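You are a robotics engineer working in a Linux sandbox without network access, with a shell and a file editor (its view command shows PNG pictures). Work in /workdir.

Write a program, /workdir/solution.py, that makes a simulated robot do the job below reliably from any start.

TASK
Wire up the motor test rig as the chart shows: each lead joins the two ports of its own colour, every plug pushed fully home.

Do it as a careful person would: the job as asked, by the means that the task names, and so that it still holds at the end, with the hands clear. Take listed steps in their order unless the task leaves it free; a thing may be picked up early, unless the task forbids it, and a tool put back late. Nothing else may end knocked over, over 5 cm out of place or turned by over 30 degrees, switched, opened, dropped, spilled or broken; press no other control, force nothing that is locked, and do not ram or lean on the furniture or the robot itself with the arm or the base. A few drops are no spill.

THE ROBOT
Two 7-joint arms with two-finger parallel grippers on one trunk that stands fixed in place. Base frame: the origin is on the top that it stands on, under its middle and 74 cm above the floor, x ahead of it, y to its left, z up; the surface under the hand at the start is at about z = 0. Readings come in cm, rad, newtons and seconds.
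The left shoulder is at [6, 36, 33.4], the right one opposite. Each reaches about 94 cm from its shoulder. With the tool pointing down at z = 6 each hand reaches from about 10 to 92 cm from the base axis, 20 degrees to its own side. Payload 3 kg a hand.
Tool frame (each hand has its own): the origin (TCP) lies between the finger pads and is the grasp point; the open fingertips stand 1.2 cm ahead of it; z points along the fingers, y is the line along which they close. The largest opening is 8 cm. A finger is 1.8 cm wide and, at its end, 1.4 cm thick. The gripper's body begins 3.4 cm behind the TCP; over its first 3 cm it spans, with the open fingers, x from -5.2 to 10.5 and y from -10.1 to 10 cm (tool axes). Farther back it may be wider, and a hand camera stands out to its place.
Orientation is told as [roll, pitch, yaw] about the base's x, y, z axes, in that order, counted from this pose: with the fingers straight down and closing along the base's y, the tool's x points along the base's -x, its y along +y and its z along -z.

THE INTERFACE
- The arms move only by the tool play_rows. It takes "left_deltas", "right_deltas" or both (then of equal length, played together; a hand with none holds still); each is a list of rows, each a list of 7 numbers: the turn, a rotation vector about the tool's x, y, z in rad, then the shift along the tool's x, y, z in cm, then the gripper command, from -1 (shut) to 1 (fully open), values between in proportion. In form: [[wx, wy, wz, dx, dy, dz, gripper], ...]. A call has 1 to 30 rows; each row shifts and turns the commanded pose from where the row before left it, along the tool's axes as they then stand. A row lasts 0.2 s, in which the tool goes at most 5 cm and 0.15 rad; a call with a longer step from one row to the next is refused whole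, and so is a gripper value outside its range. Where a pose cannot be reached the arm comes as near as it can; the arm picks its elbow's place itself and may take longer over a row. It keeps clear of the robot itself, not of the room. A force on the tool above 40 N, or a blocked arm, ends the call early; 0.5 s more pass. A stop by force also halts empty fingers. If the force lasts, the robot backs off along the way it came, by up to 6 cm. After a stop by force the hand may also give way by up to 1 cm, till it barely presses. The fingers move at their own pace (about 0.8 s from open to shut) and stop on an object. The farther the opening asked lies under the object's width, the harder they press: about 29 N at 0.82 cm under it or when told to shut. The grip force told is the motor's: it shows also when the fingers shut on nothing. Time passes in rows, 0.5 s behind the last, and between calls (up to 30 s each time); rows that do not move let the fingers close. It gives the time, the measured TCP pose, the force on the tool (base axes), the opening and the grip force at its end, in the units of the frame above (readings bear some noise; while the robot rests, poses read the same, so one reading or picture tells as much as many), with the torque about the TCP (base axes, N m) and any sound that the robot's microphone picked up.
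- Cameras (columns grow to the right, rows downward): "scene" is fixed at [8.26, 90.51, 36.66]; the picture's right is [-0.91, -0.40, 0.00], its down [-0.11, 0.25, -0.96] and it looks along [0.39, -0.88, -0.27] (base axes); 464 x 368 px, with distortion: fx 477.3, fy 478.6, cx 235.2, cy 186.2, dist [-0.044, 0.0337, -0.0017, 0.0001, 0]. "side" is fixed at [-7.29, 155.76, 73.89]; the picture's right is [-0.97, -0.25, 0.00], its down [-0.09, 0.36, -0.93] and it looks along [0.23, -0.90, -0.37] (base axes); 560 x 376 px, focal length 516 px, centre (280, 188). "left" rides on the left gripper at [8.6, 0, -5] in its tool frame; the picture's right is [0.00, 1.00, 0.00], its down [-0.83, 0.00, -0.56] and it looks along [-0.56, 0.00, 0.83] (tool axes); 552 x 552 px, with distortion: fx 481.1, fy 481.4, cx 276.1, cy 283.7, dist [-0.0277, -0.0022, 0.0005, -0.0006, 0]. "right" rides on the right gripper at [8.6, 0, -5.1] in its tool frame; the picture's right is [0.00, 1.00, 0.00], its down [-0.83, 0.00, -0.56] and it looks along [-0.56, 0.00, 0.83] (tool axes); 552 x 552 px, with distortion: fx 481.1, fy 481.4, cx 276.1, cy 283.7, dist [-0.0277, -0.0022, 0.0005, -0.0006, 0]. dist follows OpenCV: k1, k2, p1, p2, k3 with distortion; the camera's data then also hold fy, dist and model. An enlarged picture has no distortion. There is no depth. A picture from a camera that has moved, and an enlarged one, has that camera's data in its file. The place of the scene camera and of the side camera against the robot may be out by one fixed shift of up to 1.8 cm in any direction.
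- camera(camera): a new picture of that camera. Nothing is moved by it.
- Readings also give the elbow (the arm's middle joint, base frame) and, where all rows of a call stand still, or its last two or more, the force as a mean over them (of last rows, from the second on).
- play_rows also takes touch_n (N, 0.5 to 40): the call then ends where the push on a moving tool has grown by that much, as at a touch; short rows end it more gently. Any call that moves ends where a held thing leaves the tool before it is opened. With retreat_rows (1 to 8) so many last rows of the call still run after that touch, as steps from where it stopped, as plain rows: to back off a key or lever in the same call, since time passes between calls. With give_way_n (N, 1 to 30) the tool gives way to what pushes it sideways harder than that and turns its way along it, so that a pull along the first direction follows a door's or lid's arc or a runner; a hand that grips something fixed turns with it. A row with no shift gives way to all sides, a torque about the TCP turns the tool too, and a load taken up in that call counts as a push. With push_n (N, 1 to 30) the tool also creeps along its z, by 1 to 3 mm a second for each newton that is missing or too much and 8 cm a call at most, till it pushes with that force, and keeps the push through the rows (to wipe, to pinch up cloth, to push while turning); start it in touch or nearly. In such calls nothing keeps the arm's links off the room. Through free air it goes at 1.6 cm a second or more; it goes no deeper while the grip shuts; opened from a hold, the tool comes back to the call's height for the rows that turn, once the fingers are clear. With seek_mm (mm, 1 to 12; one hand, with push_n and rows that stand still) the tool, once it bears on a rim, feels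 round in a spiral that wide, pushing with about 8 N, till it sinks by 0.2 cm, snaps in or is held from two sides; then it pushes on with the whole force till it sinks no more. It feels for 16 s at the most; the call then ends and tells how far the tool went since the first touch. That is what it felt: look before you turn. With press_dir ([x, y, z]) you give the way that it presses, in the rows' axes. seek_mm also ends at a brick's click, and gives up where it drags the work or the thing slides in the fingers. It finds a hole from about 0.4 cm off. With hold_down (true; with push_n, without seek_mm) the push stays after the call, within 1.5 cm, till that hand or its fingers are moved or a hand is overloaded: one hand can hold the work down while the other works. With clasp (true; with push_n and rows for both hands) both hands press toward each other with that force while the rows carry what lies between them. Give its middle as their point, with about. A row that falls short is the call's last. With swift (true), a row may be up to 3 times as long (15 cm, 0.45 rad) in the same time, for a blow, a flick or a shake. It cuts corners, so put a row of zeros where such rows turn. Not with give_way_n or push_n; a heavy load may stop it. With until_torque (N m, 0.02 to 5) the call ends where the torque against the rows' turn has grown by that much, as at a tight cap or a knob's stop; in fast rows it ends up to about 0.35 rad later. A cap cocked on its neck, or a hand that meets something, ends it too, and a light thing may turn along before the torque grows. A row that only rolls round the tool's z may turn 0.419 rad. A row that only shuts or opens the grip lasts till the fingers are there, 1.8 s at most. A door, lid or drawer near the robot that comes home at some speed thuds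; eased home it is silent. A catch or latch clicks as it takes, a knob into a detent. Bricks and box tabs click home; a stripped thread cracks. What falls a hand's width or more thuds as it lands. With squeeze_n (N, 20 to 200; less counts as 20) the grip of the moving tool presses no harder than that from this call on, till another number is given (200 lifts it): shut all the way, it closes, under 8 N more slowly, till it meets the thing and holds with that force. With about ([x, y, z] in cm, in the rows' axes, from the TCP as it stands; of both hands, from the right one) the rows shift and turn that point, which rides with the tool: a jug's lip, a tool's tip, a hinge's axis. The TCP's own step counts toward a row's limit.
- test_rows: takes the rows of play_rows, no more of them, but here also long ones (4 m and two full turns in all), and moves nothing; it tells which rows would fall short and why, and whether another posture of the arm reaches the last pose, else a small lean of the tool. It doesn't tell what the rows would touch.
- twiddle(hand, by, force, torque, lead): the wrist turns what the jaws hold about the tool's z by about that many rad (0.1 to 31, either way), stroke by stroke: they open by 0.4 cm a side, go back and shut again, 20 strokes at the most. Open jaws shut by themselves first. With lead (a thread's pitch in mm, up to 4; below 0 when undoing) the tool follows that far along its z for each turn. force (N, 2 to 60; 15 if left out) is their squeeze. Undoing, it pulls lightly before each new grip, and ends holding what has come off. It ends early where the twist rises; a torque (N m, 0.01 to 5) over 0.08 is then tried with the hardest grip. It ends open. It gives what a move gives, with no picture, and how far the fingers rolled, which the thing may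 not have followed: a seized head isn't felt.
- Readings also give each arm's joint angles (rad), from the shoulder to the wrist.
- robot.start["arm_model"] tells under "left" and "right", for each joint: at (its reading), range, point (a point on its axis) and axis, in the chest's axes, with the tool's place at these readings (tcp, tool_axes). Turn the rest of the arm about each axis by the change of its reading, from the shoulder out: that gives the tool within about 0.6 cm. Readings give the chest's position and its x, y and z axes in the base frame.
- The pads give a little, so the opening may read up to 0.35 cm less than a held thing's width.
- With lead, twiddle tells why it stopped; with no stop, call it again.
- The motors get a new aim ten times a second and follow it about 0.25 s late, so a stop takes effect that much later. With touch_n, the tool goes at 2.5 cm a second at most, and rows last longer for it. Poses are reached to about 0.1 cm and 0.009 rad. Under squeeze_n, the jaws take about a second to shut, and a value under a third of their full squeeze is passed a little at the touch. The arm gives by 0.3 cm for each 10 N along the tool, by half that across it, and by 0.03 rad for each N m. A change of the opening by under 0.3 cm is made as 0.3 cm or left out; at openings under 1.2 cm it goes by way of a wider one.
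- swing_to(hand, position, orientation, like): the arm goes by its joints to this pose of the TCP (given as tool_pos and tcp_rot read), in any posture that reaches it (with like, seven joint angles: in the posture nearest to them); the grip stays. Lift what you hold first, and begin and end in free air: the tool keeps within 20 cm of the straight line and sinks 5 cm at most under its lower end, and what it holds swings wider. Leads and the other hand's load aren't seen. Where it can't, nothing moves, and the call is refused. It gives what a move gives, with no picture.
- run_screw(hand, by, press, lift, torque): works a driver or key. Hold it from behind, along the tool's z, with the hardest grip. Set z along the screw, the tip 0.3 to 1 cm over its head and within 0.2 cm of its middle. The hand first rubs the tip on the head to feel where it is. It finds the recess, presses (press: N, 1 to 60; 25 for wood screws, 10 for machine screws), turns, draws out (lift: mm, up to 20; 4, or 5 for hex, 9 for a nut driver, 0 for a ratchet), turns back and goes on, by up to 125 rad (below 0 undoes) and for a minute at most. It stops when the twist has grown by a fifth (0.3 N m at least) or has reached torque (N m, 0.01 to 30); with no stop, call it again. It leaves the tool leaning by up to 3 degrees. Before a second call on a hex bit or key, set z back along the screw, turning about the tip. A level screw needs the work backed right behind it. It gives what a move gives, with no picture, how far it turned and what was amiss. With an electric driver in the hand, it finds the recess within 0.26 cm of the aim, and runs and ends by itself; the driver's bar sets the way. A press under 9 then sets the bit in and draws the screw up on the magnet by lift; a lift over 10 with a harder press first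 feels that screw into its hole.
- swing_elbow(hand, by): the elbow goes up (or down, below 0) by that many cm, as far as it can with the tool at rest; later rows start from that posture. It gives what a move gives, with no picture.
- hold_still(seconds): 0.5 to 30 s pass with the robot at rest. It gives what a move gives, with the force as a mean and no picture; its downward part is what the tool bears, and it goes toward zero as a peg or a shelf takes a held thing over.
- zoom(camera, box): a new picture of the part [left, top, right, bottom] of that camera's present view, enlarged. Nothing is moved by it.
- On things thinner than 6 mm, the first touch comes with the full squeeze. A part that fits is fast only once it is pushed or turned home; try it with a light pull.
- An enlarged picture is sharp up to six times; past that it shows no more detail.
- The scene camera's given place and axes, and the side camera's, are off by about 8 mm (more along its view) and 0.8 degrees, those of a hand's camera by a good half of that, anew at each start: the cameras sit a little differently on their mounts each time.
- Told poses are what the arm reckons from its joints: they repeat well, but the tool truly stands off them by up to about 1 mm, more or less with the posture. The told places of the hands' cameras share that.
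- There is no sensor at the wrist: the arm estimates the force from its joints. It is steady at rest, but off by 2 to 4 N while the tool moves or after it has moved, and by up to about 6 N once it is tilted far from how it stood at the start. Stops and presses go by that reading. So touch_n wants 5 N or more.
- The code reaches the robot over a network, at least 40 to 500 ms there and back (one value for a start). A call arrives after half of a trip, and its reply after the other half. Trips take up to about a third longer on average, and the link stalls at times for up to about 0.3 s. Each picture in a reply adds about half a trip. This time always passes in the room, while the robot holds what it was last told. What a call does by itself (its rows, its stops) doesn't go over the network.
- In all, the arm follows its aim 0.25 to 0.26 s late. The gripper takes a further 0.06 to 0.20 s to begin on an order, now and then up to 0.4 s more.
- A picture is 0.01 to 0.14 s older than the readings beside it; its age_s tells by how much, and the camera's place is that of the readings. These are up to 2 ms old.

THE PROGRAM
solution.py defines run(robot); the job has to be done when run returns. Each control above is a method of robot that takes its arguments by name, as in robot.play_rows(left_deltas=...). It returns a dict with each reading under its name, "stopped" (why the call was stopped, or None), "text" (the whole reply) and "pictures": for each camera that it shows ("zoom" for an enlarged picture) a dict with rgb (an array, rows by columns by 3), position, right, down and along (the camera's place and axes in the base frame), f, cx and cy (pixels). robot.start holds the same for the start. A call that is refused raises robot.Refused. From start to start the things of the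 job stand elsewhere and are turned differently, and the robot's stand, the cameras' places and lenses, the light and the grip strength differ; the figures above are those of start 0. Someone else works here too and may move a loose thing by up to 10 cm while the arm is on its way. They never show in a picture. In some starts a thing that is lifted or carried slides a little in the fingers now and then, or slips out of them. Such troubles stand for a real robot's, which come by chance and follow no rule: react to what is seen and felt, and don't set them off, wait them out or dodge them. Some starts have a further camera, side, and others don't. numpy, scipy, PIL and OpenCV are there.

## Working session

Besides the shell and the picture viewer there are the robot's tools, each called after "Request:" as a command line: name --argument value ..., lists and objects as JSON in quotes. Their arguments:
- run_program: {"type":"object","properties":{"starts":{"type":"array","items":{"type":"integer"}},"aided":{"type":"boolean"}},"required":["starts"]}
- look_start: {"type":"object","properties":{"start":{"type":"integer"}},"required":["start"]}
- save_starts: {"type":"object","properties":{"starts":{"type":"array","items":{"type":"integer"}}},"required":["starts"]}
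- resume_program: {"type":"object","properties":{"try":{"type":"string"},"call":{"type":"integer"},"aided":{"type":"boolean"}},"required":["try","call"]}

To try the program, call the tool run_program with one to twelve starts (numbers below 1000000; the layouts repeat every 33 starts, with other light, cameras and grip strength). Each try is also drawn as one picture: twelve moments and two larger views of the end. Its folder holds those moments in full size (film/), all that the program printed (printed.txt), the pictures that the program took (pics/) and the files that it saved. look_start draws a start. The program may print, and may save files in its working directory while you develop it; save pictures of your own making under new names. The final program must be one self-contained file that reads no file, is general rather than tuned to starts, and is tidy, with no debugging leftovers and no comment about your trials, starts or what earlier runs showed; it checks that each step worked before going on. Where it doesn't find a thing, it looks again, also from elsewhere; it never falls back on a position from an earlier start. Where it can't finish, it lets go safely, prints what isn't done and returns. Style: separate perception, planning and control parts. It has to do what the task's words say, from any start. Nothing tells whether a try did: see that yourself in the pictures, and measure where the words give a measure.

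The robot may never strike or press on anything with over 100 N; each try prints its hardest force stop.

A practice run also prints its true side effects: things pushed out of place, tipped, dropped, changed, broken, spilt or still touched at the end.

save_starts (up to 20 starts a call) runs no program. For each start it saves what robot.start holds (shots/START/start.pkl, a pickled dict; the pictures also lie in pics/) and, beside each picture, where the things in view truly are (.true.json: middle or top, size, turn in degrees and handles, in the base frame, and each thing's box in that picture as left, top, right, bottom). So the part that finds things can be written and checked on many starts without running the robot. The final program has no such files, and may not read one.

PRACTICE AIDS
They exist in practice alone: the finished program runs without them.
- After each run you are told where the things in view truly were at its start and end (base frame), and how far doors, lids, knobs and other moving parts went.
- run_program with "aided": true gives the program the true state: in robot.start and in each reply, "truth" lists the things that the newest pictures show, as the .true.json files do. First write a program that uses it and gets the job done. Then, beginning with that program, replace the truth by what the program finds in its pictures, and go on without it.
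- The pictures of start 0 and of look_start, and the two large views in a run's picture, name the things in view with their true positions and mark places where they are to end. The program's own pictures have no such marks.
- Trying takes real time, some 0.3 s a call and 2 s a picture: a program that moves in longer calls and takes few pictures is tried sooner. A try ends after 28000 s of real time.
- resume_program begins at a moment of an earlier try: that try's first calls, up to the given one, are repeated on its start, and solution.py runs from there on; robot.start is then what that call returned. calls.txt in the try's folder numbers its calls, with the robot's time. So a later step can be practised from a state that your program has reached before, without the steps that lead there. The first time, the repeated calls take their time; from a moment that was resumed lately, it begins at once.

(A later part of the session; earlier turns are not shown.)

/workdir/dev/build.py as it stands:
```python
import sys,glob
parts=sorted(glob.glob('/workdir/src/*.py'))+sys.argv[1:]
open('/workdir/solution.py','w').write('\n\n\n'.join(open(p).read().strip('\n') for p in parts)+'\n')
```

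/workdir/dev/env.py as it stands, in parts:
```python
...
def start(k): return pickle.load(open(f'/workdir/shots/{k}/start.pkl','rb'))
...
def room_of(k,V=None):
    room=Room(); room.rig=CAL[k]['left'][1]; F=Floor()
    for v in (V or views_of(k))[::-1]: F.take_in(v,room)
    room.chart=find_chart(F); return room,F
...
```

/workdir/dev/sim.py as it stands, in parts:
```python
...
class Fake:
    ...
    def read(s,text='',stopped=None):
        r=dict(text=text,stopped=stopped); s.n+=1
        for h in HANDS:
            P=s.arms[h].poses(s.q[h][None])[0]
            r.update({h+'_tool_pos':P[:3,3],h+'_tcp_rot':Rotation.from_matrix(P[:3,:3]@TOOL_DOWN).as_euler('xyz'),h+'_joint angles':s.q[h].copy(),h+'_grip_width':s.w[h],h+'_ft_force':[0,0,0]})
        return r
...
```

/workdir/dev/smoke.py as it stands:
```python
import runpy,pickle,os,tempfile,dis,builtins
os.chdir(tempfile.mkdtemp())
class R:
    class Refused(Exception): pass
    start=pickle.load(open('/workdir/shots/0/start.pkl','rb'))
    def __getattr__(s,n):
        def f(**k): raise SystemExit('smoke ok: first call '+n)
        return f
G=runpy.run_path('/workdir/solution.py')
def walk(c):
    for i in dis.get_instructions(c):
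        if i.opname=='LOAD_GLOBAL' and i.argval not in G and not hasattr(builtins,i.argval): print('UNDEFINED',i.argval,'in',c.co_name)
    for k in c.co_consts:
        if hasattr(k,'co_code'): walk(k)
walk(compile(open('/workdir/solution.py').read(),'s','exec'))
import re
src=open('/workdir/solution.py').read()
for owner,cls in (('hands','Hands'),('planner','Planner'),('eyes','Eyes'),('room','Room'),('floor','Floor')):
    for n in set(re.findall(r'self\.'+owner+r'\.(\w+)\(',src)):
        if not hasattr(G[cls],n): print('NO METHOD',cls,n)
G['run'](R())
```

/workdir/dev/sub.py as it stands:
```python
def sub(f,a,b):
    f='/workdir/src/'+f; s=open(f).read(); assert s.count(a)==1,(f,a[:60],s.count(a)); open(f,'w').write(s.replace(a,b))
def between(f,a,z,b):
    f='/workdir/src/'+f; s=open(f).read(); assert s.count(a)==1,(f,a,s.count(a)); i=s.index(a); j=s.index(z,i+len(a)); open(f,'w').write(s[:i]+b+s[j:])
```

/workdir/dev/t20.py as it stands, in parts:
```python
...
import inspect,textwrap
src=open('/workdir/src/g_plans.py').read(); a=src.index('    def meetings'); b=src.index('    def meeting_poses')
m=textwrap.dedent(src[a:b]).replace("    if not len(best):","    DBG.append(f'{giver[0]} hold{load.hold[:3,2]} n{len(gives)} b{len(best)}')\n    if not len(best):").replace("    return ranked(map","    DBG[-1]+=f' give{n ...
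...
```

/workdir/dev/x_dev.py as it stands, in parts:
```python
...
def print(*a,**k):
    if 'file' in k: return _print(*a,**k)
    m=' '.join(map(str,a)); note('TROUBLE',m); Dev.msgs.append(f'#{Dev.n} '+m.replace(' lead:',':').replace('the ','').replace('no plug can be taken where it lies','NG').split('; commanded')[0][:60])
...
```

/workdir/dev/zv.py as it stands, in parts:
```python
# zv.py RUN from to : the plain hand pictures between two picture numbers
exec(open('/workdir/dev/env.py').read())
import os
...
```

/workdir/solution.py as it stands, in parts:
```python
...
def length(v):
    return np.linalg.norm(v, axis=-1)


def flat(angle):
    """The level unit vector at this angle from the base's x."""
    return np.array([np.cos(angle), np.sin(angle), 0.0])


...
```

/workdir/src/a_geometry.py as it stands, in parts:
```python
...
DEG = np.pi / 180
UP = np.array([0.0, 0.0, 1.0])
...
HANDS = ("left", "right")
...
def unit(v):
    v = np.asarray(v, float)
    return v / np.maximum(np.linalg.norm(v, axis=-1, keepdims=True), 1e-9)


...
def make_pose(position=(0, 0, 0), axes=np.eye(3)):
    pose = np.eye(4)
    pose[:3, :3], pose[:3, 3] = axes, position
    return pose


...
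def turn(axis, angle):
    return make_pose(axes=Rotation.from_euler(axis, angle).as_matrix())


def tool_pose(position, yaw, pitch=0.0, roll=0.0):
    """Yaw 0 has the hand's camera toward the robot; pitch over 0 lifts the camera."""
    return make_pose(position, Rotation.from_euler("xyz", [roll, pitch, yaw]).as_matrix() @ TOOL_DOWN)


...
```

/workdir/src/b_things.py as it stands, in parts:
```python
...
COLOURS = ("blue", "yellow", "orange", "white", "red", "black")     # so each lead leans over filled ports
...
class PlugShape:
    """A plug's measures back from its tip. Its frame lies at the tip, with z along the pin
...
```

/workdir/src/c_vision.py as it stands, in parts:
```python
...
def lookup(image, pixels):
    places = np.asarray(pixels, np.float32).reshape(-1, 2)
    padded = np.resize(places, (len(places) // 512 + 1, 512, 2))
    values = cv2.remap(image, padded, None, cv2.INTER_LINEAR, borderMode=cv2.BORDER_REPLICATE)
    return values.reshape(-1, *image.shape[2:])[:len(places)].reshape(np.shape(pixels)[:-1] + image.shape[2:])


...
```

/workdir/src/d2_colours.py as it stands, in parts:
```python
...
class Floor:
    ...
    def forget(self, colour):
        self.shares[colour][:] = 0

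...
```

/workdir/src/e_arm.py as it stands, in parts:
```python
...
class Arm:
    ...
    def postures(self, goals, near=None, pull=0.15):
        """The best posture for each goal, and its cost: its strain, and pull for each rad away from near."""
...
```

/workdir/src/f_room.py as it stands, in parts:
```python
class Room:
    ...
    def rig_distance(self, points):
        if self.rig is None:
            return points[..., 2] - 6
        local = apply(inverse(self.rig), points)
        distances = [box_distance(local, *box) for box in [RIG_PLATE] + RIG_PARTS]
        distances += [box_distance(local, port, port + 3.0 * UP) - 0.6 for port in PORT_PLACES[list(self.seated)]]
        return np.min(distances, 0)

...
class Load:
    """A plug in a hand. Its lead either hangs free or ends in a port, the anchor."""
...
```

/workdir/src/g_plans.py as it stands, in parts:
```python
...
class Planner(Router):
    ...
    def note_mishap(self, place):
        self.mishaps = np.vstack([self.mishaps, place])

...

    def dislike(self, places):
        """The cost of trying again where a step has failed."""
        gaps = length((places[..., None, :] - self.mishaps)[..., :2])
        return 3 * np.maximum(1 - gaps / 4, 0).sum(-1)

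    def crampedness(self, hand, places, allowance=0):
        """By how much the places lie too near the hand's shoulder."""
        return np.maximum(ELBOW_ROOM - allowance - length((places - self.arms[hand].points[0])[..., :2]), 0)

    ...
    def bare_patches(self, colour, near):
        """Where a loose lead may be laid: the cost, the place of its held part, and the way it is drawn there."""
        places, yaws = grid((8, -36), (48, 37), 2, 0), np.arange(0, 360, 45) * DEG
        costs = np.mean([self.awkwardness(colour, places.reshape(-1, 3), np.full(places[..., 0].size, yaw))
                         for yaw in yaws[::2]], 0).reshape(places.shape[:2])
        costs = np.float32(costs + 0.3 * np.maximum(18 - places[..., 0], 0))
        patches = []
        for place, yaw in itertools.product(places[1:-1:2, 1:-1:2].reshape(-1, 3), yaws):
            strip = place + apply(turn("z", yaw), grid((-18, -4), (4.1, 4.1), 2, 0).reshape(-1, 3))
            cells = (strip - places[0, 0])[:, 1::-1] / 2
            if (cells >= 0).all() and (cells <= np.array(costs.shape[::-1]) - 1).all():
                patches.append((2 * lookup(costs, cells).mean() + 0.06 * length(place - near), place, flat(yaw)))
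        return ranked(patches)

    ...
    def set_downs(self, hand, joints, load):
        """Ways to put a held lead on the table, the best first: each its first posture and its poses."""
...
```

```bash
cd /workdir; cat > dev/t_bp.py <<'E'
exec(open('/workdir/dev/env.py').read())
import re
src=open('/workdir/src/g_plans.py').read()
def show(P,col,near,hand,n=5):
    sh=PlugShape(col); L=Load(sh,make_pose((0,0,.9))@turn('y',90*DEG)); P.mishaps=np.zeros((0,3))
    j=P.arms[hand].postures(tool_pose((*near,27),-P.arms[hand].side*.8)[None])[0][0]
    for i in range(n):
        for first,way in P.set_downs(hand,j,L):
            pl=way[-1][:3,3]*(1,1,0); out=unit((way[-1]-way[0])[:3,3]*(1,1,0)); land=pl-10*out
            print('  ',pl[:2].round(),'plugs',land[:2].round(),'room',round(float(P.room.rig_distance(land+.5*UP)),1),end=''); P.note_mishap(land); break
        else: print('  none',end='')
    print()
for w in (0,.3,.6):
    g=dict(globals()); exec(src.replace('2 * lookup(costs, cells).mean()',f'2 * lookup(costs, cells).mean() + {w} * lookup(costs, cells).max()'),g); print('w',w)
    for k in (21,6):
        room,F=room_of(k); P=g['Planner'](start(k),room,F)
        F.forget('blue'); show(P,'blue',(43,-25),'right',3)
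        for c in COLOURS: F.forget(c)
        room.pairs=[(0,3),(1,4),(2,5),(9,8),(10,7),(11,6)]; room.seated={p:np.zeros(3) for p in (0,1,2,3,4,5,7,8,9,10)}
        show(P,'black',(22,20),'left')
E
time python3 dev/t_bp.py | cut -c1-260
```

```text
w 0
   [ 45. -18.] plugs [ 45. -28.] room 16.2   [ 45. -18.] plugs [ 45. -28.] room 16.2   [ 45. -18.] plugs [ 45. -28.] room 16.2
   [ 23. -22.] plugs [ 33. -22.] room 10.1   [ 23. -22.] plugs [ 33. -22.] room 10.1   [ 17. -12.] plugs [ 24. -19.] room 7.0   [ 17. -12.] plugs [ 24. -19.] room 7.0   [ 44. -25.] plugs [ 34. -25.] room 12.8
   [32. 29.] plugs [32. 19.] room 0.8   [44. 25.] plugs [34. 25.] room 6.9   [32. 29.] plugs [32. 19.] room 0.8
   [ 35. -28.] plugs [ 28. -21.] room 8.6   [ 35. -28.] plugs [ 28. -21.] room 8.6   [ 35. -28.] plugs [ 28. -21.] room 8.6   [ 35. -28.] plugs [ 28. -21.] room 8.6   [ 32. -29.] plugs [ 25. -22.] room 9.6
w 0.3
   [ 45. -18.] plugs [ 45. -28.] room 16.2   [ 45. -18.] plugs [ 45. -28.] room 16.2   [ 45. -18.] plugs [ 45. -28.] room 16.2
   [ 45. -22.] plugs [ 35. -22.] room 10.1   [ 45. -22.] plugs [ 35. -22.] room 10.1   [ 17. -12.] plugs [ 24. -19.] room 7.0   [ 17. -12.] plugs [ 24. -19.] room 7.0   [ 17. -12.] plugs [ 24. -19.] room 7.0
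   [36. 29.] plugs [36. 19.] room 3.3   [36. 29.] plugs [36. 19.] room 3.3   [32. 29.] plugs [32. 19.] room 0.8
   [ 35. -28.] plugs [ 28. -21.] room 8.6   [ 35. -28.] plugs [ 28. -21.] room 8.6   [ 35. -28.] plugs [ 28. -21.] room 8.6   [ 35. -28.] plugs [ 28. -21.] room 8.6   [ 32. -29.] plugs [ 25. -22.] room 9.6
w 0.6
   [ 45. -18.] plugs [ 45. -28.] room 16.2   [ 45. -18.] plugs [ 45. -28.] room 16.2   [ 45. -18.] plugs [ 45. -28.] room 16.2
   [ 45. -22.] plugs [ 35. -22.] room 10.1   [ 45. -22.] plugs [ 35. -22.] room 10.1   [ 17. -12.] plugs [ 24. -19.] room 7.0   [ 17. -12.] plugs [ 24. -19.] room 7.0   [ 17. -12.] plugs [ 24. -19.] room 7.0
   [36. 29.] plugs [36. 19.] room 3.3   [36. 29.] plugs [36. 19.] room 3.3   [32. 29.] plugs [32. 19.] room 0.8
   [ 35. -28.] plugs [ 28. -21.] room 8.6   [ 35. -28.] plugs [ 28. -21.] room 8.6   [ 35. -28.] plugs [ 28. -21.] room 8.6   [ 35. -28.] plugs [ 28. -21.] room 8.6   [ 32. -29.] plugs [ 25. -22.] room 9.6
real	0m54.233s
user	0m55.283s
sys	0m0.371s
```

```bash
cd /workdir; grep -n "class Floor" -A62 src/d2_colours.py; python3 - <<'E'
s=open('/workdir/dev/t_bp.py').read()
s=s[:s.index('for w in')]+'''
for w in (0,.5):
    g=dict(globals()); exec(src.replace('2 * lookup(costs, cells).mean()',f'2 * lookup(costs, cells).mean() + {w} * lookup(costs, cells).max()'),g); print('w',w)
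    for k in (21,):
        room,F=room_of(k); P=g['Planner'](start(k),room,F)
        for c in COLOURS: F.forget(c)
        room.pairs=[(0,3),(1,4),(2,5),(9,8),(10,7),(11,6)]; room.seated={p:np.zeros(3) for p in (0,1,2,3,4,5,7,8,9,10)}
        show(P,'black',(27,27),'right'); P.mishaps=np.zeros((0,3))
        for c,pl,o in P.bare_patches('black',np.array([27,27,0]))[:400:25]: print(round(c,1),pl[:2],o[:2].round(1),[round(.5*P.crampedness(h,pl-np.outer((0,16),o)).max(),1) for h in HANDS],end=' | ')
        print()
'''
open('/workdir/dev/t_bp2.py','w').write(s)
E
python3 dev/t_bp2.py | cut -c1-1200
```

```text
79:class Floor:
80-    """A map of the colours on the table, as they were last seen."""
81-
82-    STEP = 0.2
83-
84-    def __init__(self):
85-        self.points = grid((-6, -54), (70, 50), self.STEP, 0.2)
86-        self.seen = np.zeros(self.points.shape[:2], np.float32)
87-        self.shares = {name: 0 * self.seen for name in ("table", *COLOURS)}
88-
89-    def take_in(self, view, room):
90-        shown = view.shows(self.points)
91-        points = self.points[shown]
92-        self.seen[shown] = 1
93-        beyond_rig = room.rig_distance(points) > 0.6
94-        for name, share in self.shares.items():
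95-            share[shown] = view.sample(points, view.shares[name]) * (beyond_rig | (name not in ("black", "white")))
96-
97-    def forget(self, colour):
98-        self.shares[colour][:] = 0
99-
100-    def cover(self):
101-        """Maps of what the leads cover, and of what their plugs do."""
102-        leads = sum(self.shares[colour] for colour in COLOURS)
103-        return leads, cv2.morphologyEx(leads, cv2.MORPH_OPEN, np.ones((3, 3)))
104-
105-    def crowding(self, colour):
106-        """A map of how near the other leads lie (0 to 1); what was never seen counts half."""
107-        leads = np.float32(sum(self.shares[name] for name in COLOURS if name != colour) > 0.55)
108-        leads = cv2.morphologyEx(leads, cv2.MORPH_OPEN, np.ones((2, 1))) + cv2.morphologyEx(
109-            leads, cv2.MORPH_OPEN, np.ones((1, 2)))
110-        gaps = self.STEP * cv2.distanceTransform(np.uint8(leads == 0), cv2.DIST_L2, 3)
111-        return np.maximum(np.clip((3.5 - gaps) / 2, 0, 1), 0.5 - 0.5 * self.seen)
112-
113-    def strands(self, colour):
114-        """Places where a lead runs straight for a while, and the angle at which it runs."""
115-        share, yaws = self.shares[colour], np.arange(0, 180, 10) * DEG
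116-        places = self.points[(share > 0.6) & (cv2.blur(share, (2, 2)) > 0.5)]
117-        strip = grid((-1.2, -0.9), (1.21, 0.91), 0.3, 0)
118-        profiles = np.array([self.sample(places[:, None, None] + apply(turn("z", yaw), strip), share).mean(1)
119-                             for yaw in yaws]).reshape(len(yaws), len(places), strip.shape[1])
120-        scores = profiles @ np.array([-1, -0.2, 0.1, 1, 0.1, -0.2, -1])
121-        strands = []
122-        for i in np.argsort(-scores.max(0)):
123-            if scores[:, i].max() > 0.6 and all(length(places[i] - place) > 1.2 for place, _ in strands):
124-                strands.append((places[i], yaws[scores[:, i].argmax()]))
125-        return strands
126-
127-    def sample(self, points, image):
128-        return lookup(image, (points - self.points[0, 0])[..., 1::-1] / self.STEP)
129-
130-    def curl(self, shape, plug):
131-        """The level direction, square to a lying plug, in which the rest of its lead lies."""
132-        ahead = unit(plug[:3, 2] * (1, 1, 0))
133-        aside = np.cross(UP, ahead)
134-        spots = grid((-13, 1.2), (0, 6), 0.2, 0).reshape(-1, 3)
135-        sides = [self.sample(plug[:3, 3] + spots[:, :1] * ahead + side * spots[:, 1:2] * aside,
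136-                             self.shares[shape.colour]).mean() for side in (1, -1)]
137-        return aside if sides[0] > sides[1] else -aside
w 0
   [25. 24.] plugs [35. 24.] room 5.6   [36. 29.] plugs [29. 22.] room 3.6   [25. 24.] plugs [35. 24.] room 5.6   [36. 29.] plugs [29. 22.] room 3.6   [ 45. -18.] plugs [ 45. -28.] room 16.2
3.2 [ 26. -22.] [-1.  0.] [np.float64(0.0), np.float64(5.3)] | 4.5 [30. 26.] [0.7 0.7] [np.float64(5.1), np.float64(0.0)] | 5.7 [18.  2.] [0. 1.] [np.float64(0.0), np.float64(5.0)] | 6.3 [ 18. -14.] [-0. -1.] [np.float64(0.0), np.float64(5.0)] | 7.1 [ 14. -14.] [-0.7  0.7] [np.float64(0.0), np.float64(6.5)] | 7.7 [ 26. -30.] [-0. -1.] [np.float64(0.0), np.float64(7.1)] | 8.4 [ 22. -10.] [-0. -1.] [np.float64(0.5), np.float64(2.2)] | 9.0 [30. 18.] [-0.7 -0.7] [np.float64(2.5), np.float64(0.0)] | 9.7 [ 26. -10.] [0.7 0.7] [np.float64(0.0), np.float64(9.0)] | 10.2 [14.  6.] [-0.7  0.7] [np.float64(2.0), np.float64(0.0)] | 10.8 [30. 30.] [1. 0.] [np.float64(12.5), np.float64(0.0)] | 11.3 [ 14. -10.] [-0. -1.] [np.float64(2.0), np.float64(3.9)] | 11.8 [ 18. -30.] [-0.7 -0.7] [np.float64(0.0), np.float64(10.8)] | 12.4 [26.  2.] [0. 1.] [np.float64(0.0), np.float64(2.6)] | 13.0 [22. 26.] [-0.7  0.7] [np.float64(8.1), np.float64(0.0)] | 13.8 [26. 18.] [-1.  0.] [np.float64(4.0), np.float64(0.0)] | 
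w 0.5
   [25. 24.] plugs [35. 24.] room 5.6   [25. 24.] plugs [35. 24.] room 5.6   [36. 29.] plugs [29. 22.] room 3.6   [ 45. -18.] plugs [ 45. -28.] room 16.2   [25. 24.] plugs [35. 24.] room 5.6
4.6 [ 42. -22.] [1. 0.] [np.float64(0.0), np.float64(5.3)] | 8.3 [30. 30.] [0.7 0.7] [np.float64(6.8), np.float64(0.0)] | 9.4 [ 30. -18.] [ 0.7 -0.7] [np.float64(0.0), np.float64(2.5)] | 10.8 [18.  2.] [-0. -1.] [np.float64(6.7), np.float64(0.0)] | 11.5 [ 38. -22.] [ 0.7 -0.7] [np.float64(0.0), np.float64(1.2)] | 12.5 [ 42. -14.] [0. 1.] [np.float64(0.0), np.float64(0.0)] | 13.2 [22. 14.] [-0.7 -0.7] [np.float64(3.9), np.float64(0.0)] | 14.2 [22. 30.] [0. 1.] [np.float64(9.0), np.float64(0.0)] | 15.0 [30. 26.] [-0.7  0.7] [np.float64(4.5), np.float64(0.0)] | 15.6 [38. 26.] [0.7 0.7] [np.float64(2.6), np.float64(0.0)] | 16.3 [14. 18.] [-0.7  0.7] [np.float64(7.6), np.float64(0.0)] | 16.9 [26. -6.] [-0.7  0.7] [np.float64(0.0), np.float64(0.0)] | 17.4 [ 38. -10.] [0.7 0.7] [np.float64(0.0), np.float64(4.8)] | 18.2 [26. 22.] [0. 1.] [np.float64(5.3), np.float64(0.0)] | 18.8 [18. 18.] [-0.7  0.7] [np.float64(6.7), np.float64(0.0)] | 19.6 [26. 14.] [ 0.7 -0.7] [np.float64(10.6), np.float64(0.0)] | 
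```

```bash
cd /workdir; cat > /tmp/e.py <<'E'
exec(open('/workdir/dev/sub.py').read())
sub('g_plans.py','''    def dislike(self, places):''','''    def dislike(self, places, reach=4):''')
sub('g_plans.py','''np.maximum(1 - gaps / 4, 0).sum(-1)''','''np.maximum(1 - gaps / reach, 0).sum(-1)''')
sub('g_plans.py','''                patches.append((2 * lookup(costs, cells).mean() + 0.06 * length(place - near), place, flat(yaw)))
''','''                cost = 2 * lookup(costs, cells).mean() + self.dislike(place - 9 * flat(yaw), 14)
                patches.append((cost + 0.06 * length(place - near), place, flat(yaw)))
''')
E
python3 /tmp/e.py; sed -i 's/for w in (0,.5)/for w in (0,)/; /for c,pl,o in/d' dev/t_bp2.py; python3 dev/t_bp2.py | cut -c1-300; python3 dev/build.py; python3 dev/lint.py; python3 dev/smoke.py | tail -3; awk 'length>120' solution.py
```

```text
w 0
   [25. 24.] plugs [35. 24.] room 5.6   [ 45. -18.] plugs [ 45. -28.] room 16.2   [32. 29.] plugs [25. 22.] room 3.6   [20. 15.] plugs [20.  5.] room 4.8   [25. 24.] plugs [35. 24.] room 5.6

undefined set() 2631 lines
smoke ok: first call play_rows
```

```bash
cd /workdir; cp -r src dev/bak/src_096; cp solution.py dev/bak/solution_096.py
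```

```text
(no output)
```

Request:
run_program --starts '[161,162,163,164,165,166,167,168,169,170,171,172]'

```text
start 161: the program ran to its end; ended at 1877 s after 1058 calls; force stops 0; side effects: none; picture: runs/096_start161/film.png
truly, at the start (base frame, cm): red lead middle [42.9, 25.3, 0.3]; red plug middle [44.1, 17.4, 0.6], turned -154.0 degrees; red plug middle [48.1, 19.2, 0.6], turned -154.0 degrees; black lead middle [36.7, 31.3, 0.3]; black plug middle [34.4, 23.6, 0.6], turned -179.0 degrees; black plug middle [38.8, 23.6, 0.6], turned -179.0 degrees; blue lead middle [53.5, -19.8, 0.3]; blue plug middle [47.3, -14.7, 0.6], turned -143.0 degrees; blue plug middle [50.9, -12.2, 0.6], turned -144.0 degrees; yellow lead middle [37.1, -22.3, 0.3]; yellow plug middle [34.8, -14.7, 0.6], turned -177.0 degrees; yellow plug middle [39.2, -14.6, 0.6], turned -177.0 degrees; orange lead middle [30.8, -24.9, 0.3]; orange plug middle [24.7, -19.8, 0.6], turned -144.0 degrees; orange plug middle [28.3, -17.3, 0.6], turned -144.0 degrees; white lead middle [24.2, 31.5, 0.3]
truly, at the end (base frame, cm): red lead middle [34.3, 11.0, 7.9]; red plug middle [36.2, 6.9, 3.7], turned -73.0 degrees; red plug middle [29.2, 13.1, 4.0], turned -82.0 degrees; black lead middle [34.0, 10.0, 6.5]; black plug middle [39.8, 6.9, 3.7], turned -121.0 degrees; black plug middle [29.2, 15.5, 4.0], turned 13.0 degrees; blue lead middle [43.7, -1.9, 6.9]; blue plug middle [40.5, -5.6, 3.7], turned -45.0 degrees; blue plug middle [40.5, 0.3, 3.7], turned 75.0 degrees; yellow lead middle [40.7, -2.9, 8.5]; yellow plug middle [37.7, 0.3, 3.7], turned -135.0 degrees; yellow plug middle [37.7, -5.6, 3.7], turned 164.0 degrees; orange lead middle [37.1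, -1.8, 10.1]; orange plug middle [34.9, -5.6, 3.7], turned -1.0 degrees; orange plug middle [34.9, 0.3, 3.7], turned 166.0 degrees; white lead middle [30.9, 3.6, 6.3]
orange lead: the plug does not look home
white lead: the grasp missed
white lead: the grasp missed
white lead: no plug can be taken where it lies
red lead: no plug can be taken where it lies
red lead: the plug is not where it was seen
black lead: the plug does not look home
All leads are wired.

start 162: the program ran to its end; ended at 1386 s after 789 calls; force stops 0; side effects: none; picture: runs/096_start162/film.png
truly, at the start (base frame, cm): red lead middle [45.9, 28.4, 0.3]; red plug middle [41.0, 22.2, 0.6], turned 160.0 degrees; red plug middle [45.0, 20.5, 0.6], turned 160.0 degrees; black lead middle [32.3, 32.5, 0.3]; black plug middle [31.8, 24.5, 0.6], turned -167.0 degrees; black plug middle [36.1, 25.4, 0.6], turned -166.0 degrees; blue lead middle [42.7, -23.9, 0.3]; blue plug middle [43.8, -16.0, 0.6], turned -171.0 degrees; yellow lead middle [34.3, -23.5, 0.3]; yellow plug middle [31.4, -16.1, 0.6], turned -173.0 degrees; orange lead middle [21.2, -24.2, 0.3]; orange plug middle [20.4, -16.3, 0.6], turned 172.0 degrees; orange plug middle [24.7, -17.0, 0.6], turned 172.0 degrees; white lead middle [23.3, 19.4, 0.3]; white plug middle [17.8, 14.2, 0.6], turned -93.0 degrees; white plug middle [21.4, 11.8, 0.6], turned -41.0 degrees
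truly, at the end (base frame, cm): red lead middle [33.6, 9.7, 10.8]; red plug middle [29.2, 13.1, 4.0], turned -118.0 degrees; red plug middle [36.2, 6.9, 3.7], turned 62.0 degrees; black lead middle [33.4, 9.8, 9.3]; black plug middle [39.8, 6.9, 3.7], turned 133.0 degrees; black plug middle [29.2, 15.5, 4.0], turned 1.0 degrees; blue lead middle [44.0, -2.3, 9.1]; blue plug middle [40.5, -5.6, 3.7], turned -89.0 degrees; blue plug middle [40.5, 0.3, 3.7], turned 134.0 degrees; yellow lead middle [40.5, -0.8, 8.5]; yellow plug middle [37.7, -5.6, 3.7], turned -89.0 degrees; yellow plug middle [37.7, 0.3, 3.7], turned 135.0 degrees; orange lead middle [37.8, -3.2, 9.1]; orange plug middle [34.9, 0.3, 3.7], turned -162.0 degrees; orange plug middle [34.9, -5.6, 3.7], turned 75.0 degrees; white lead middle [31.4, 0.7, 9.0]
All leads are wired.

start 163: the program ran to its end; ended at 1734 s after 810 calls; force stops 0; side effects: none; picture: runs/096_start163/film.png
truly, at the start (base frame, cm): red lead middle [39.9, 28.2, 0.3]; red plug middle [38.9, 20.3, 0.6], turned -128.0 degrees; red plug middle [43.2, 20.9, 0.6], turned -170.0 degrees; black lead middle [33.8, 35.0, 0.3]; black plug middle [32.6, 27.1, 0.6], turned -171.0 degrees; black plug middle [36.9, 27.6, 0.6], turned 8.0 degrees; blue lead middle [38.9, -29.8, 0.3]; blue plug middle [39.0, -21.8, 0.6], turned 165.0 degrees; blue plug middle [43.2, -23.1, 0.6], turned 165.0 degrees; yellow lead middle [33.4, -26.4, 0.3]; yellow plug middle [31.1, -18.8, 0.6], turned -178.0 degrees; yellow plug middle [35.5, -18.7, 0.6], turned -178.0 degrees; orange lead middle [12.0, -18.1, 0.3]; orange plug middle [11.0, -10.2, 0.6], turned 173.0 degrees; orange plug middle [15.3, -10.9, 0.6], turned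 173.0 degrees; white lead middle [23.7, 29.0, 0.3]
truly, at the end (base frame, cm): red lead middle [34.7, 10.9, 9.4]; red plug middle [29.2, 13.1, 4.0], turned -89.0 degrees; red plug middle [36.2, 6.9, 3.7], turned 59.0 degrees; black lead middle [36.3, 12.8, 8.1]; black plug middle [39.8, 6.9, 3.7], turned -28.0 degrees; black plug middle [29.2, 15.5, 4.0], turned 73.0 degrees; blue lead middle [42.8, -1.6, 8.5]; blue plug middle [40.5, 0.3, 3.7], turned 135.0 degrees; blue plug middle [40.5, -5.6, 3.7], turned 43.0 degrees; yellow lead middle [39.8, 0.1, 7.5]; yellow plug middle [37.7, -5.6, 3.7], turned -89.0 degrees; yellow plug middle [37.7, 0.3, 3.7], turned 135.0 degrees; orange lead middle [37.9, -3.0, 9.0]; orange plug middle [34.9, 0.3, 3.7], turned -163.0 degrees; orange plug middle [34.9, -5.6, 3.7], turned 92.0 degrees; white lead middle [32.0, 2.1, 5.6]
All leads are wired.

start 164: the program ran to its end; ended at 1421 s after 876 calls; force stops 0; side effects: none; picture: runs/096_start164/film.png
truly, at the start (base frame, cm): red lead middle [42.1, 28.4, 0.3]; red plug middle [40.3, 20.7, 0.6], turned -175.0 degrees; red plug middle [44.7, 20.9, 0.6], turned -175.0 degrees; black lead middle [36.1, 34.7, 0.3]; black plug middle [33.8, 27.0, 0.6], turned -179.0 degrees; black plug middle [38.2, 27.0, 0.6], turned -178.0 degrees; blue lead middle [44.4, -25.9, 0.3]; blue plug middle [41.6, -18.4, 0.6], turned -173.0 degrees; blue plug middle [46.0, -18.1, 0.6], turned -174.0 degrees; yellow lead middle [32.2, -23.0, 0.3]; yellow plug middle [32.7, -15.1, 0.6], turned 162.0 degrees; yellow plug middle [36.8, -16.5, 0.6], turned 162.0 degrees; orange lead middle [23.0, -27.9, 0.3]; orange plug middle [23.4, -20.0, 0.6], turned -165.0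 degrees; white lead middle [28.3, 28.5, 0.3]; white plug middle [24.5, 21.7, 0.6], turned -142.0 degrees
truly, at the end (base frame, cm): red lead middle [34.5, 11.3, 9.3]; red plug middle [29.2, 13.1, 4.0], turned -102.0 degrees; red plug middle [36.2, 6.9, 3.7], turned 148.0 degrees; black lead middle [34.9, 12.0, 10.5]; black plug middle [29.2, 15.5, 4.0], turned 165.0 degrees; black plug middle [39.8, 6.9, 3.7], turned 61.0 degrees; blue lead middle [43.3, -1.8, 9.8]; blue plug middle [40.5, -5.6, 3.7], turned -77.0 degrees; blue plug middle [40.5, 0.3, 3.7], turned 136.0 degrees; yellow lead middle [39.0, -4.4, 9.8]; yellow plug middle [37.7, 0.3, 3.7], turned 179.0 degrees; yellow plug middle [37.7, -5.6, 3.7], turned 88.0 degrees; orange lead middle [37.0, -3.6, 8.1]; orange plug middle [34.9, 0.3, 3.7], turned 75.0 degrees; orange plug middle [34.9, -5.6, 3.7], turned -180.0 degrees; white lead middle [31.4, 0.3, 7.7]
red lead: the right hand did not get there (stopped in row 6 (right hand): the held thing left the tool; the commanded pose is now the measured one)
All leads are wired.

start 165: the program ran to its end; ended at 1683 s after 930 calls; force stops 0; side effects: none; picture: runs/096_start165/film.png
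truly, at the start (base frame, cm): red lead middle [49.9, 33.1, 0.3]; red plug middle [45.2, 26.7, 0.6], turned 162.0 degrees; red plug middle [49.3, 25.2, 0.6], turned 162.0 degrees; black lead middle [37.0, 29.1, 0.3]; black plug middle [32.7, 22.3, 0.6], turned 165.0 degrees; black plug middle [37.0, 21.1, 0.6], turned 166.0 degrees; blue lead middle [42.1, -22.8, 0.3]; blue plug middle [39.4, -15.3, 0.6], turned -174.0 degrees; blue plug middle [43.7, -15.0, 0.6], turned -174.0 degrees; yellow lead middle [35.1, -25.2, 0.3]; yellow plug middle [30.8, -18.5, 0.6], turned -162.0 degrees; yellow plug middle [35.0, -17.2, 0.6], turned -162.0 degrees; orange lead middle [27.0, -19.9, 0.3]; orange plug middle [20.6, -15.2, 0.6], turned -140.0 degrees; orange plug middle [24.0, -12.4, 0.6], turned -140.0 degrees; white lead middle [23.7, 34.5, 0.3]
truly, at the end (base frame, cm): red lead middle [33.0, 10.2, 9.9]; red plug middle [36.2, 6.9, 3.7], turned -28.0 degrees; red plug middle [29.2, 13.1, 4.0], turned 101.0 degrees; black lead middle [33.9, 11.0, 9.4]; black plug middle [39.8, 6.9, 3.7], turned -30.0 degrees; black plug middle [29.2, 15.5, 4.0], turned 150.0 degrees; blue lead middle [43.6, -2.5, 9.5]; blue plug middle [40.5, -5.6, 3.7], turned -90.0 degrees; blue plug middle [40.5, 0.3, 3.7], turned 106.0 degrees; yellow lead middle [40.1, -3.3, 9.7]; yellow plug middle [37.7, 0.3, 3.7], turned -135.0 degrees; yellow plug middle [37.7, -5.6, 3.7], turned 91.0 degrees; orange lead middle [34.9, -3.0, 5.2]; orange plug middle [34.9, -5.6, 3.7], turned 45.0 degrees; orange plug middle [34.9, 0.3, 3.7], turned 91.0 degrees; white lead middle [31.6, 0.5, 7.2]
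orange lead: the left hand did not get there (stopped in row 6 (left hand): the held thing left the tool; the commanded pose is now the measured one)
orange lead: the plug does not look home
black lead: the plug does not look home
All leads are wired.

start 166: the program ran to its end; ended at 1477 s after 856 calls; force stops 0; side effects: none; picture: runs/096_start166/film.png
truly, at the start (base frame, cm): red lead middle [42.9, 31.4, 0.3]; red plug middle [40.0, 24.0, 0.6], turned 177.0 degrees; red plug middle [44.4, 23.6, 0.6], turned 177.0 degrees; black lead middle [33.9, 35.1, 0.3]; black plug middle [31.3, 27.6, 0.6], turned 178.0 degrees; black plug middle [35.7, 27.4, 0.6], turned 179.0 degrees; blue lead middle [46.0, -26.4, 0.3]; blue plug middle [40.6, -20.5, 0.6], turned -151.0 degrees; blue plug middle [44.6, -18.6, 0.6], turned -152.0 degrees; yellow lead middle [34.2, -24.7, 0.3]; yellow plug middle [31.9, -17.0, 0.6], turned -178.0 degrees; yellow plug middle [36.3, -17.0, 0.6], turned -178.0 degrees; orange lead middle [13.0, -16.0, 0.3]; orange plug middle [14.7, -8.3, 0.6], turned 153.0 degrees; orange plug middle [18.6, -10.4, 0.6], turned 153.0 degrees; white lead middle [10.3, 18.0, 0.3]
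truly, at the end (base frame, cm): red lead middle [34.4, 8.9, 5.9]; red plug middle [29.2, 13.1, 4.0], turned -89.0 degrees; red plug middle [36.2, 6.9, 3.7], turned 42.0 degrees; black lead middle [35.5, 12.6, 9.5]; black plug middle [39.8, 6.9, 3.7], turned 47.0 degrees; black plug middle [29.2, 15.5, 4.0], turned 120.0 degrees; blue lead middle [44.0, -2.4, 6.6]; blue plug middle [40.5, -5.6, 3.7], turned -48.0 degrees; blue plug middle [40.5, 0.3, 3.7], turned 75.0 degrees; yellow lead middle [40.3, -1.2, 7.0]; yellow plug middle [37.7, -5.6, 3.7], turned -44.0 degrees; yellow plug middle [37.7, 0.3, 3.7], turned 90.0 degrees; orange lead middle [38.0, -3.2, 8.4]; orange plug middle [34.9, 0.3, 3.7], turned -106.0 degrees; orange plug middle [34.9, -5.6, 3.7], turned 136.0 degrees; white lead middle [30.5, 6.1, 8.2]
blue lead: the left hand did not get there (stopped in row 4 (left hand): the held thing left the tool; the commanded pose is now the measured one)
All leads are wired.

start 167: the program ran to its end; ended at 1390 s after 795 calls; force stops 0; side effects: none; picture: runs/096_start167/film.png
truly, at the start (base frame, cm): red lead middle [49.3, 29.7, 0.3]; red plug middle [44.3, 23.5, 0.6], turned 159.0 degrees; red plug middle [48.4, 21.8, 0.6], turned 159.0 degrees; black lead middle [32.0, 28.4, 0.3]; black plug middle [32.6, 20.4, 0.6], turned -158.0 degrees; black plug middle [36.7, 21.9, 0.6], turned -158.0 degrees; blue lead middle [40.9, -22.2, 0.3]; blue plug middle [43.7, -14.7, 0.6], turned 177.0 degrees; yellow lead middle [31.9, -27.1, 0.3]; yellow plug middle [36.8, -20.8, 0.6], turned 160.0 degrees; orange lead middle [8.2, -18.5, 0.3]; orange plug middle [11.0, -11.1, 0.6], turned 145.0 degrees; orange plug middle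 [14.5, -13.7, 0.6], turned 145.0 degrees; white lead middle [24.3, 33.9, 0.3]; white plug middle [20.3, 27.3, 0.6], turned -144.0 degrees; white plug middle [24.5, 26.2, 0.6], turned -178.0 degrees
truly, at the end (base frame, cm): red lead middle [34.0, 11.1, 9.7]; red plug middle [29.2, 13.1, 4.1], turned -114.0 degrees; red plug middle [36.2, 6.9, 3.7], turned 60.0 degrees; black lead middle [33.2, 9.3, 8.8]; black plug middle [39.8, 6.9, 3.7], turned 46.0 degrees; black plug middle [29.2, 15.5, 4.0], turned 6.0 degrees; blue lead middle [43.7, -1.2, 7.7]; blue plug middle [40.5, -5.6, 3.7], turned -45.0 degrees; blue plug middle [40.5, 0.3, 3.7], turned 135.0 degrees; yellow lead middle [40.5, -2.9, 8.5]; yellow plug middle [37.7, 0.3, 3.7], turned -151.0 degrees; yellow plug middle [37.7, -5.6, 3.7], turned 165.0 degrees; orange lead middle [37.6, -3.4, 9.2]; orange plug middle [34.9, 0.3, 3.7], turned -164.0 degrees; orange plug middle [34.9, -5.6, 3.7], turned 76.0 degrees; white lead middle [29.1, 6.1, 8.9]
All leads are wired.

start 168: the program ran to its end; ended at 1556 s after 792 calls; force stops 0; side effects: none; picture: runs/096_start168/film.png
truly, at the start (base frame, cm): red lead middle [41.1, 31.3, 0.3]; red plug middle [39.1, 23.6, 0.6], turned -176.0 degrees; red plug middle [43.5, 23.8, 0.6], turned -176.0 degrees; black lead middle [33.2, 30.3, 0.3]; black plug middle [31.4, 22.5, 0.6], turned -175.0 degrees; black plug middle [35.8, 22.8, 0.6], turned -174.0 degrees; blue lead middle [41.5, -28.4, 0.3]; blue plug middle [39.9, -20.6, 0.6], turned 178.0 degrees; blue plug middle [44.3, -20.9, 0.6], turned 177.0 degrees; yellow lead middle [33.5, -26.2, 0.3]; yellow plug middle [31.2, -18.6, 0.6], turned -177.0 degrees;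 yellow plug middle [35.6, -18.5, 0.6], turned -177.0 degrees; orange lead middle [20.8, -21.4, 0.3]; orange plug middle [21.1, -13.4, 0.6], turned 163.0 degrees; orange plug middle [25.3, -14.8, 0.6], turned 163.0 degrees; white lead middle [25.7, 34.6, 0.3]
truly, at the end (base frame, cm): red lead middle [31.3, 8.6, 9.9]; red plug middle [29.2, 13.1, 4.0], turned -87.0 degrees; red plug middle [36.2, 6.9, 3.7], turned 59.0 degrees; black lead middle [34.0, 10.5, 6.4]; black plug middle [39.8, 6.9, 3.7], turned 31.0 degrees; black plug middle [29.2, 15.5, 4.0], turned 16.0 degrees; blue lead middle [43.8, -1.7, 6.7]; blue plug middle [40.5, -5.6, 3.7], turned -33.0 degrees; blue plug middle [40.5, 0.3, 3.7], turned 135.0 degrees; yellow lead middle [38.9, -0.3, 6.3]; yellow plug middle [37.7, -5.6, 3.7], turned -44.0 degrees; yellow plug middle [37.7, 0.3, 3.7], turned 90.0 degrees; orange lead middle [33.0, -3.7, 6.4]; orange plug middle [34.9, 0.3, 3.7], turned -91.0 degrees; orange plug middle [34.9, -5.6, 3.7], turned 44.0 degrees; white lead middle [29.1, 0.3, 8.8]
All leads are wired.

start 169: the program ran to its end; ended at 1534 s after 889 calls; force stops 0; side effects: none; picture: runs/096_start169/film.png
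truly, at the start (base frame, cm): red lead middle [39.4, 29.4, 0.3]; red plug middle [40.5, 21.6, 0.6], turned -153.0 degrees; red plug middle [44.6, 23.4, 0.6], turned -153.0 degrees; black lead middle [31.4, 32.9, 0.3]; black plug middle [29.5, 25.1, 0.6], turned -176.0 degrees; black plug middle [33.9, 25.3, 0.6], turned -175.0 degrees; blue lead middle [55.3, -20.6, 0.3]; blue plug middle [50.1, -14.4, 0.6], turned -154.0 degrees; blue plug middle [54.1, -12.6, 0.6], turned -154.0 degrees; yellow lead middle [39.1, -27.3, 0.3]; yellow plug middle [33.7, -21.5, 0.6], turned -152.0 degrees; yellow plug middle [37.6, -19.5, 0.6], turned -152.0 degrees; orange lead middle [22.4, -19.0, 0.3]; orange plug middle [22.6, -11.1, 0.6], turned -163.0 degrees; white lead middle [18.7, 20.8, 0.3]; white plug middle [21.7, 13.6, 0.6], turned -157.0 degrees
truly, at the end (base frame, cm): red lead middle [34.9, 12.0, 8.2]; red plug middle [29.2, 13.1, 4.0], turned -89.0 degrees; red plug middle [36.2, 6.9, 3.7], turned 61.0 degrees; black lead middle [35.5, 13.8, 7.5]; black plug middle [29.2, 15.5, 4.0], turned 150.0 degrees; black plug middle [39.8, 6.9, 3.7], turned 104.0 degrees; blue lead middle [43.8, -2.0, 8.1]; blue plug middle [40.5, -5.6, 3.7], turned 59.0 degrees; blue plug middle [40.5, 0.3, 3.7], turned -179.0 degrees; yellow lead middle [40.5, -0.8, 8.1]; yellow plug middle [37.7, -5.6, 3.7], turned -90.0 degrees; yellow plug middle [37.7, 0.3, 3.7], turned 92.0 degrees; orange lead middle [35.3, -0.5, 5.8]; orange plug middle [34.9, -5.6, 3.8], turned 1.0 degrees; orange plug middle [34.9, 0.3, 3.7], turned 107.0 degrees; white lead middle [31.1, 0.4, 8.4]
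blue lead: the left hand did not get there (stopped in row 5 (left hand): the held thing left the tool; the commanded pose is now the measured one)
black lead: the plug does not look home
All leads are wired.

start 170: the program ran to its end; ended at 1809 s after 902 calls; force stops 0; side effects: none; picture: runs/096_start170/film.png
truly, at the start (base frame, cm): red lead middle [40.8, 29.5, 0.3]; red plug middle [40.0, 21.6, 0.6], turned -167.0 degrees; red plug middle [44.4, 22.5, 0.6], turned -167.0 degrees; black lead middle [33.7, 30.1, 0.3]; black plug middle [31.2, 22.5, 0.6], turned 179.0 degrees; black plug middle [35.6, 22.3, 0.6], turned 180.0 degrees; blue lead middle [43.0, -29.9, 0.3]; blue plug middle [39.7, -22.6, 0.6], turned -169.0 degrees; blue plug middle [44.1, -22.0, 0.6], turned -170.0 degrees; yellow lead middle [22.6, -19.9, 0.3]; yellow plug middle [18.4, -12.8, 0.6], turned -174.0 degrees; yellow plug middle [22.8, -12.9, 0.6], turned -177.0 degrees; orange lead middle [20.5, -32.0, 0.3]; orange plug middle [20.1, -24.1, 0.6], turned 170.0 degrees; orange plug middle [24.4, -25.0, 0.6], turned -178.0 degrees; white lead middle [24.6, 18.2, 0.3]
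truly, at the end (base frame, cm): red lead middle [34.4, 6.3, 6.5]; red plug middle [36.2, 1.9, 3.8], turned -33.0 degrees; red plug middle [29.2, 8.1, 4.0], turned 105.0 degrees; black lead middle [34.6, 6.7, 9.8]; black plug middle [39.8, 1.9, 3.7], turned 16.0 degrees; black plug middle [29.2, 10.5, 4.0], turned 135.0 degrees; blue lead middle [43.8, -6.5, 8.9]; blue plug middle [40.5, -10.6, 3.7], turned -94.0 degrees; blue plug middle [40.5, -4.7, 3.7], turned 135.0 degrees; yellow lead middle [39.3, -5.8, 9.4]; yellow plug middle [37.7, -10.6, 3.7], turned -2.0 degrees; yellow plug middle [37.7, -4.7, 3.7], turned 151.0 degrees; orange lead middle [37.0, -7.1, 10.4]; orange plug middle [34.9, -4.7, 3.7], turned -45.0 degrees; orange plug middle [34.9, -10.6, 3.7], turned 44.0 degrees; white lead middle [30.3, 1.7, 7.2]
red lead: no plug can be taken where it lies
red lead: a plug is out of its port again
All leads are wired.

start 171: the program ran to its end; ended at 1785 s after 1120 calls; force stops 1, the hardest at 40 N; side effects: none; picture: runs/096_start171/film.png
truly, at the start (base frame, cm): red lead middle [39.9, 30.4, 0.3]; red plug middle [34.0, 25.1, 0.6], turned 150.0 degrees; red plug middle [37.8, 22.8, 0.6], turned 150.0 degrees; black lead middle [21.2, 28.3, 0.3]; black plug middle [21.3, 20.3, 0.6], turned -162.0 degrees; black plug middle [25.5, 21.5, 0.6], turned -161.0 degrees; blue lead middle [31.5, -24.9, 0.3]; blue plug middle [28.8, -17.3, 0.6], turned -174.0 degrees; blue plug middle [33.2, -17.1, 0.6], turned -175.0 degrees; yellow lead middle [23.3, -22.3, 0.3]; yellow plug middle [19.9, -15.1, 0.6], turned -169.0 degrees; yellow plug middle [24.3, -14.4, 0.6], turned -169.0 degrees; orange lead middle [6.9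, -20.8, 0.3]; orange plug middle [2.9, -13.9, 0.6], turned -164.0 degrees; orange plug middle [7.2, -12.8, 0.6], turned -164.0 degrees; white lead middle [4.4, 17.4, 0.3]
truly, at the end (base frame, cm): red lead middle [23.6, 11.3, 5.0]; red plug middle [19.2, 13.1, 4.0], turned 90.0 degrees; red plug middle [26.2, 6.9, 3.7], turned 87.0 degrees; black lead middle [23.5, 10.1, 8.5]; black plug middle [29.8, 6.9, 3.7], turned 16.0 degrees; black plug middle [19.2, 15.5, 4.0], turned -3.0 degrees; blue lead middle [33.7, -1.2, 8.6]; blue plug middle [30.5, -5.6, 3.7], turned -76.0 degrees; blue plug middle [30.5, 0.3, 3.7], turned 136.0 degrees; yellow lead middle [28.9, 0.0, 6.4]; yellow plug middle [27.7, -5.6, 3.7], turned 0.0 degrees; yellow plug middle [27.7, 0.3, 3.7], turned -180.0 degrees; orange lead middle [24.8, -0.4, 5.8]; orange plug middle [24.9, -5.6, 3.7], turned 45.0 degrees; orange plug middle [24.9, 0.3, 3.7], turned 163.0 degrees; white lead middle [21.5, 2.7, 7.8]
yellow lead: the plug does not look home
orange lead: the grasp missed
orange lead: no plug can be taken where it lies
white lead: the grasp missed
white lead: no plug can be taken where it lies
white lead: the grasp missed
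white lead: no plug can be taken where it lies
All leads are wired.

start 172: the program ran to its end; ended at 1355 s after 814 calls; force stops 0; side effects: none; picture: runs/096_start172/film.png
truly, at the start (base frame, cm): red lead middle [50.6, 29.7, 0.3]; red plug middle [47.3, 22.4, 0.6], turned 174.0 degrees; red plug middle [51.7, 21.8, 0.6], turned 174.0 degrees; black lead middle [37.5, 31.8, 0.3]; black plug middle [34.2, 24.5, 0.6], turned 173.0 degrees; black plug middle [38.6, 23.9, 0.6], turned 174.0 degrees; blue lead middle [45.0, -23.1, 0.3]; blue plug middle [40.0, -16.8, 0.6], turned -155.0 degrees; blue plug middle [44.1, -15.1, 0.6], turned -156.0 degrees; yellow lead middle [33.3, -23.1, 0.3]; yellow plug middle [30.1, -15.8, 0.6], turned -170.0 degrees; yellow plug middle [34.4, -15.2, 0.6], turned -170.0 degrees; orange lead middle [18.4, -15.7, 0.3]; orange plug middle [19.2, -7.8, 0.6], turned 160.0 degrees; orange plug middle [23.3, -9.4, 0.6], turned 160.0 degrees; white lead middle [19.6, 20.2, 0.3]
truly, at the end (base frame, cm): red lead middle [32.4, 9.3, 10.8]; red plug middle [29.2, 13.1, 4.0], turned -89.0 degrees; red plug middle [36.2, 6.9, 3.7], turned 135.0 degrees; black lead middle [34.5, 9.5, 9.3]; black plug middle [39.8, 6.9, 3.7], turned -134.0 degrees; black plug middle [29.2, 15.5, 4.0], turned 0.0 degrees; blue lead middle [43.7, -1.1, 8.8]; blue plug middle [40.5, -5.6, 3.7], turned -94.0 degrees; blue plug middle [40.5, 0.3, 3.7], turned 134.0 degrees; yellow lead middle [40.5, -1.4, 8.7]; yellow plug middle [37.7, -5.6, 3.7], turned -1.0 degrees; yellow plug middle [37.7, 0.3, 3.7], turned -179.0 degrees; orange lead middle [35.2, -0.9, 5.7]; orange plug middle [34.9, -5.6, 3.7], turned 1.0 degrees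; orange plug middle [34.9, 0.3, 3.7], turned 106.0 degrees; white lead middle [31.2, 0.4, 8.3]
All leads are wired.
```

```bash
cd /workdir; python3 dev/zu.py '096*' 8,9 2 8
```

```text
(no output)
```

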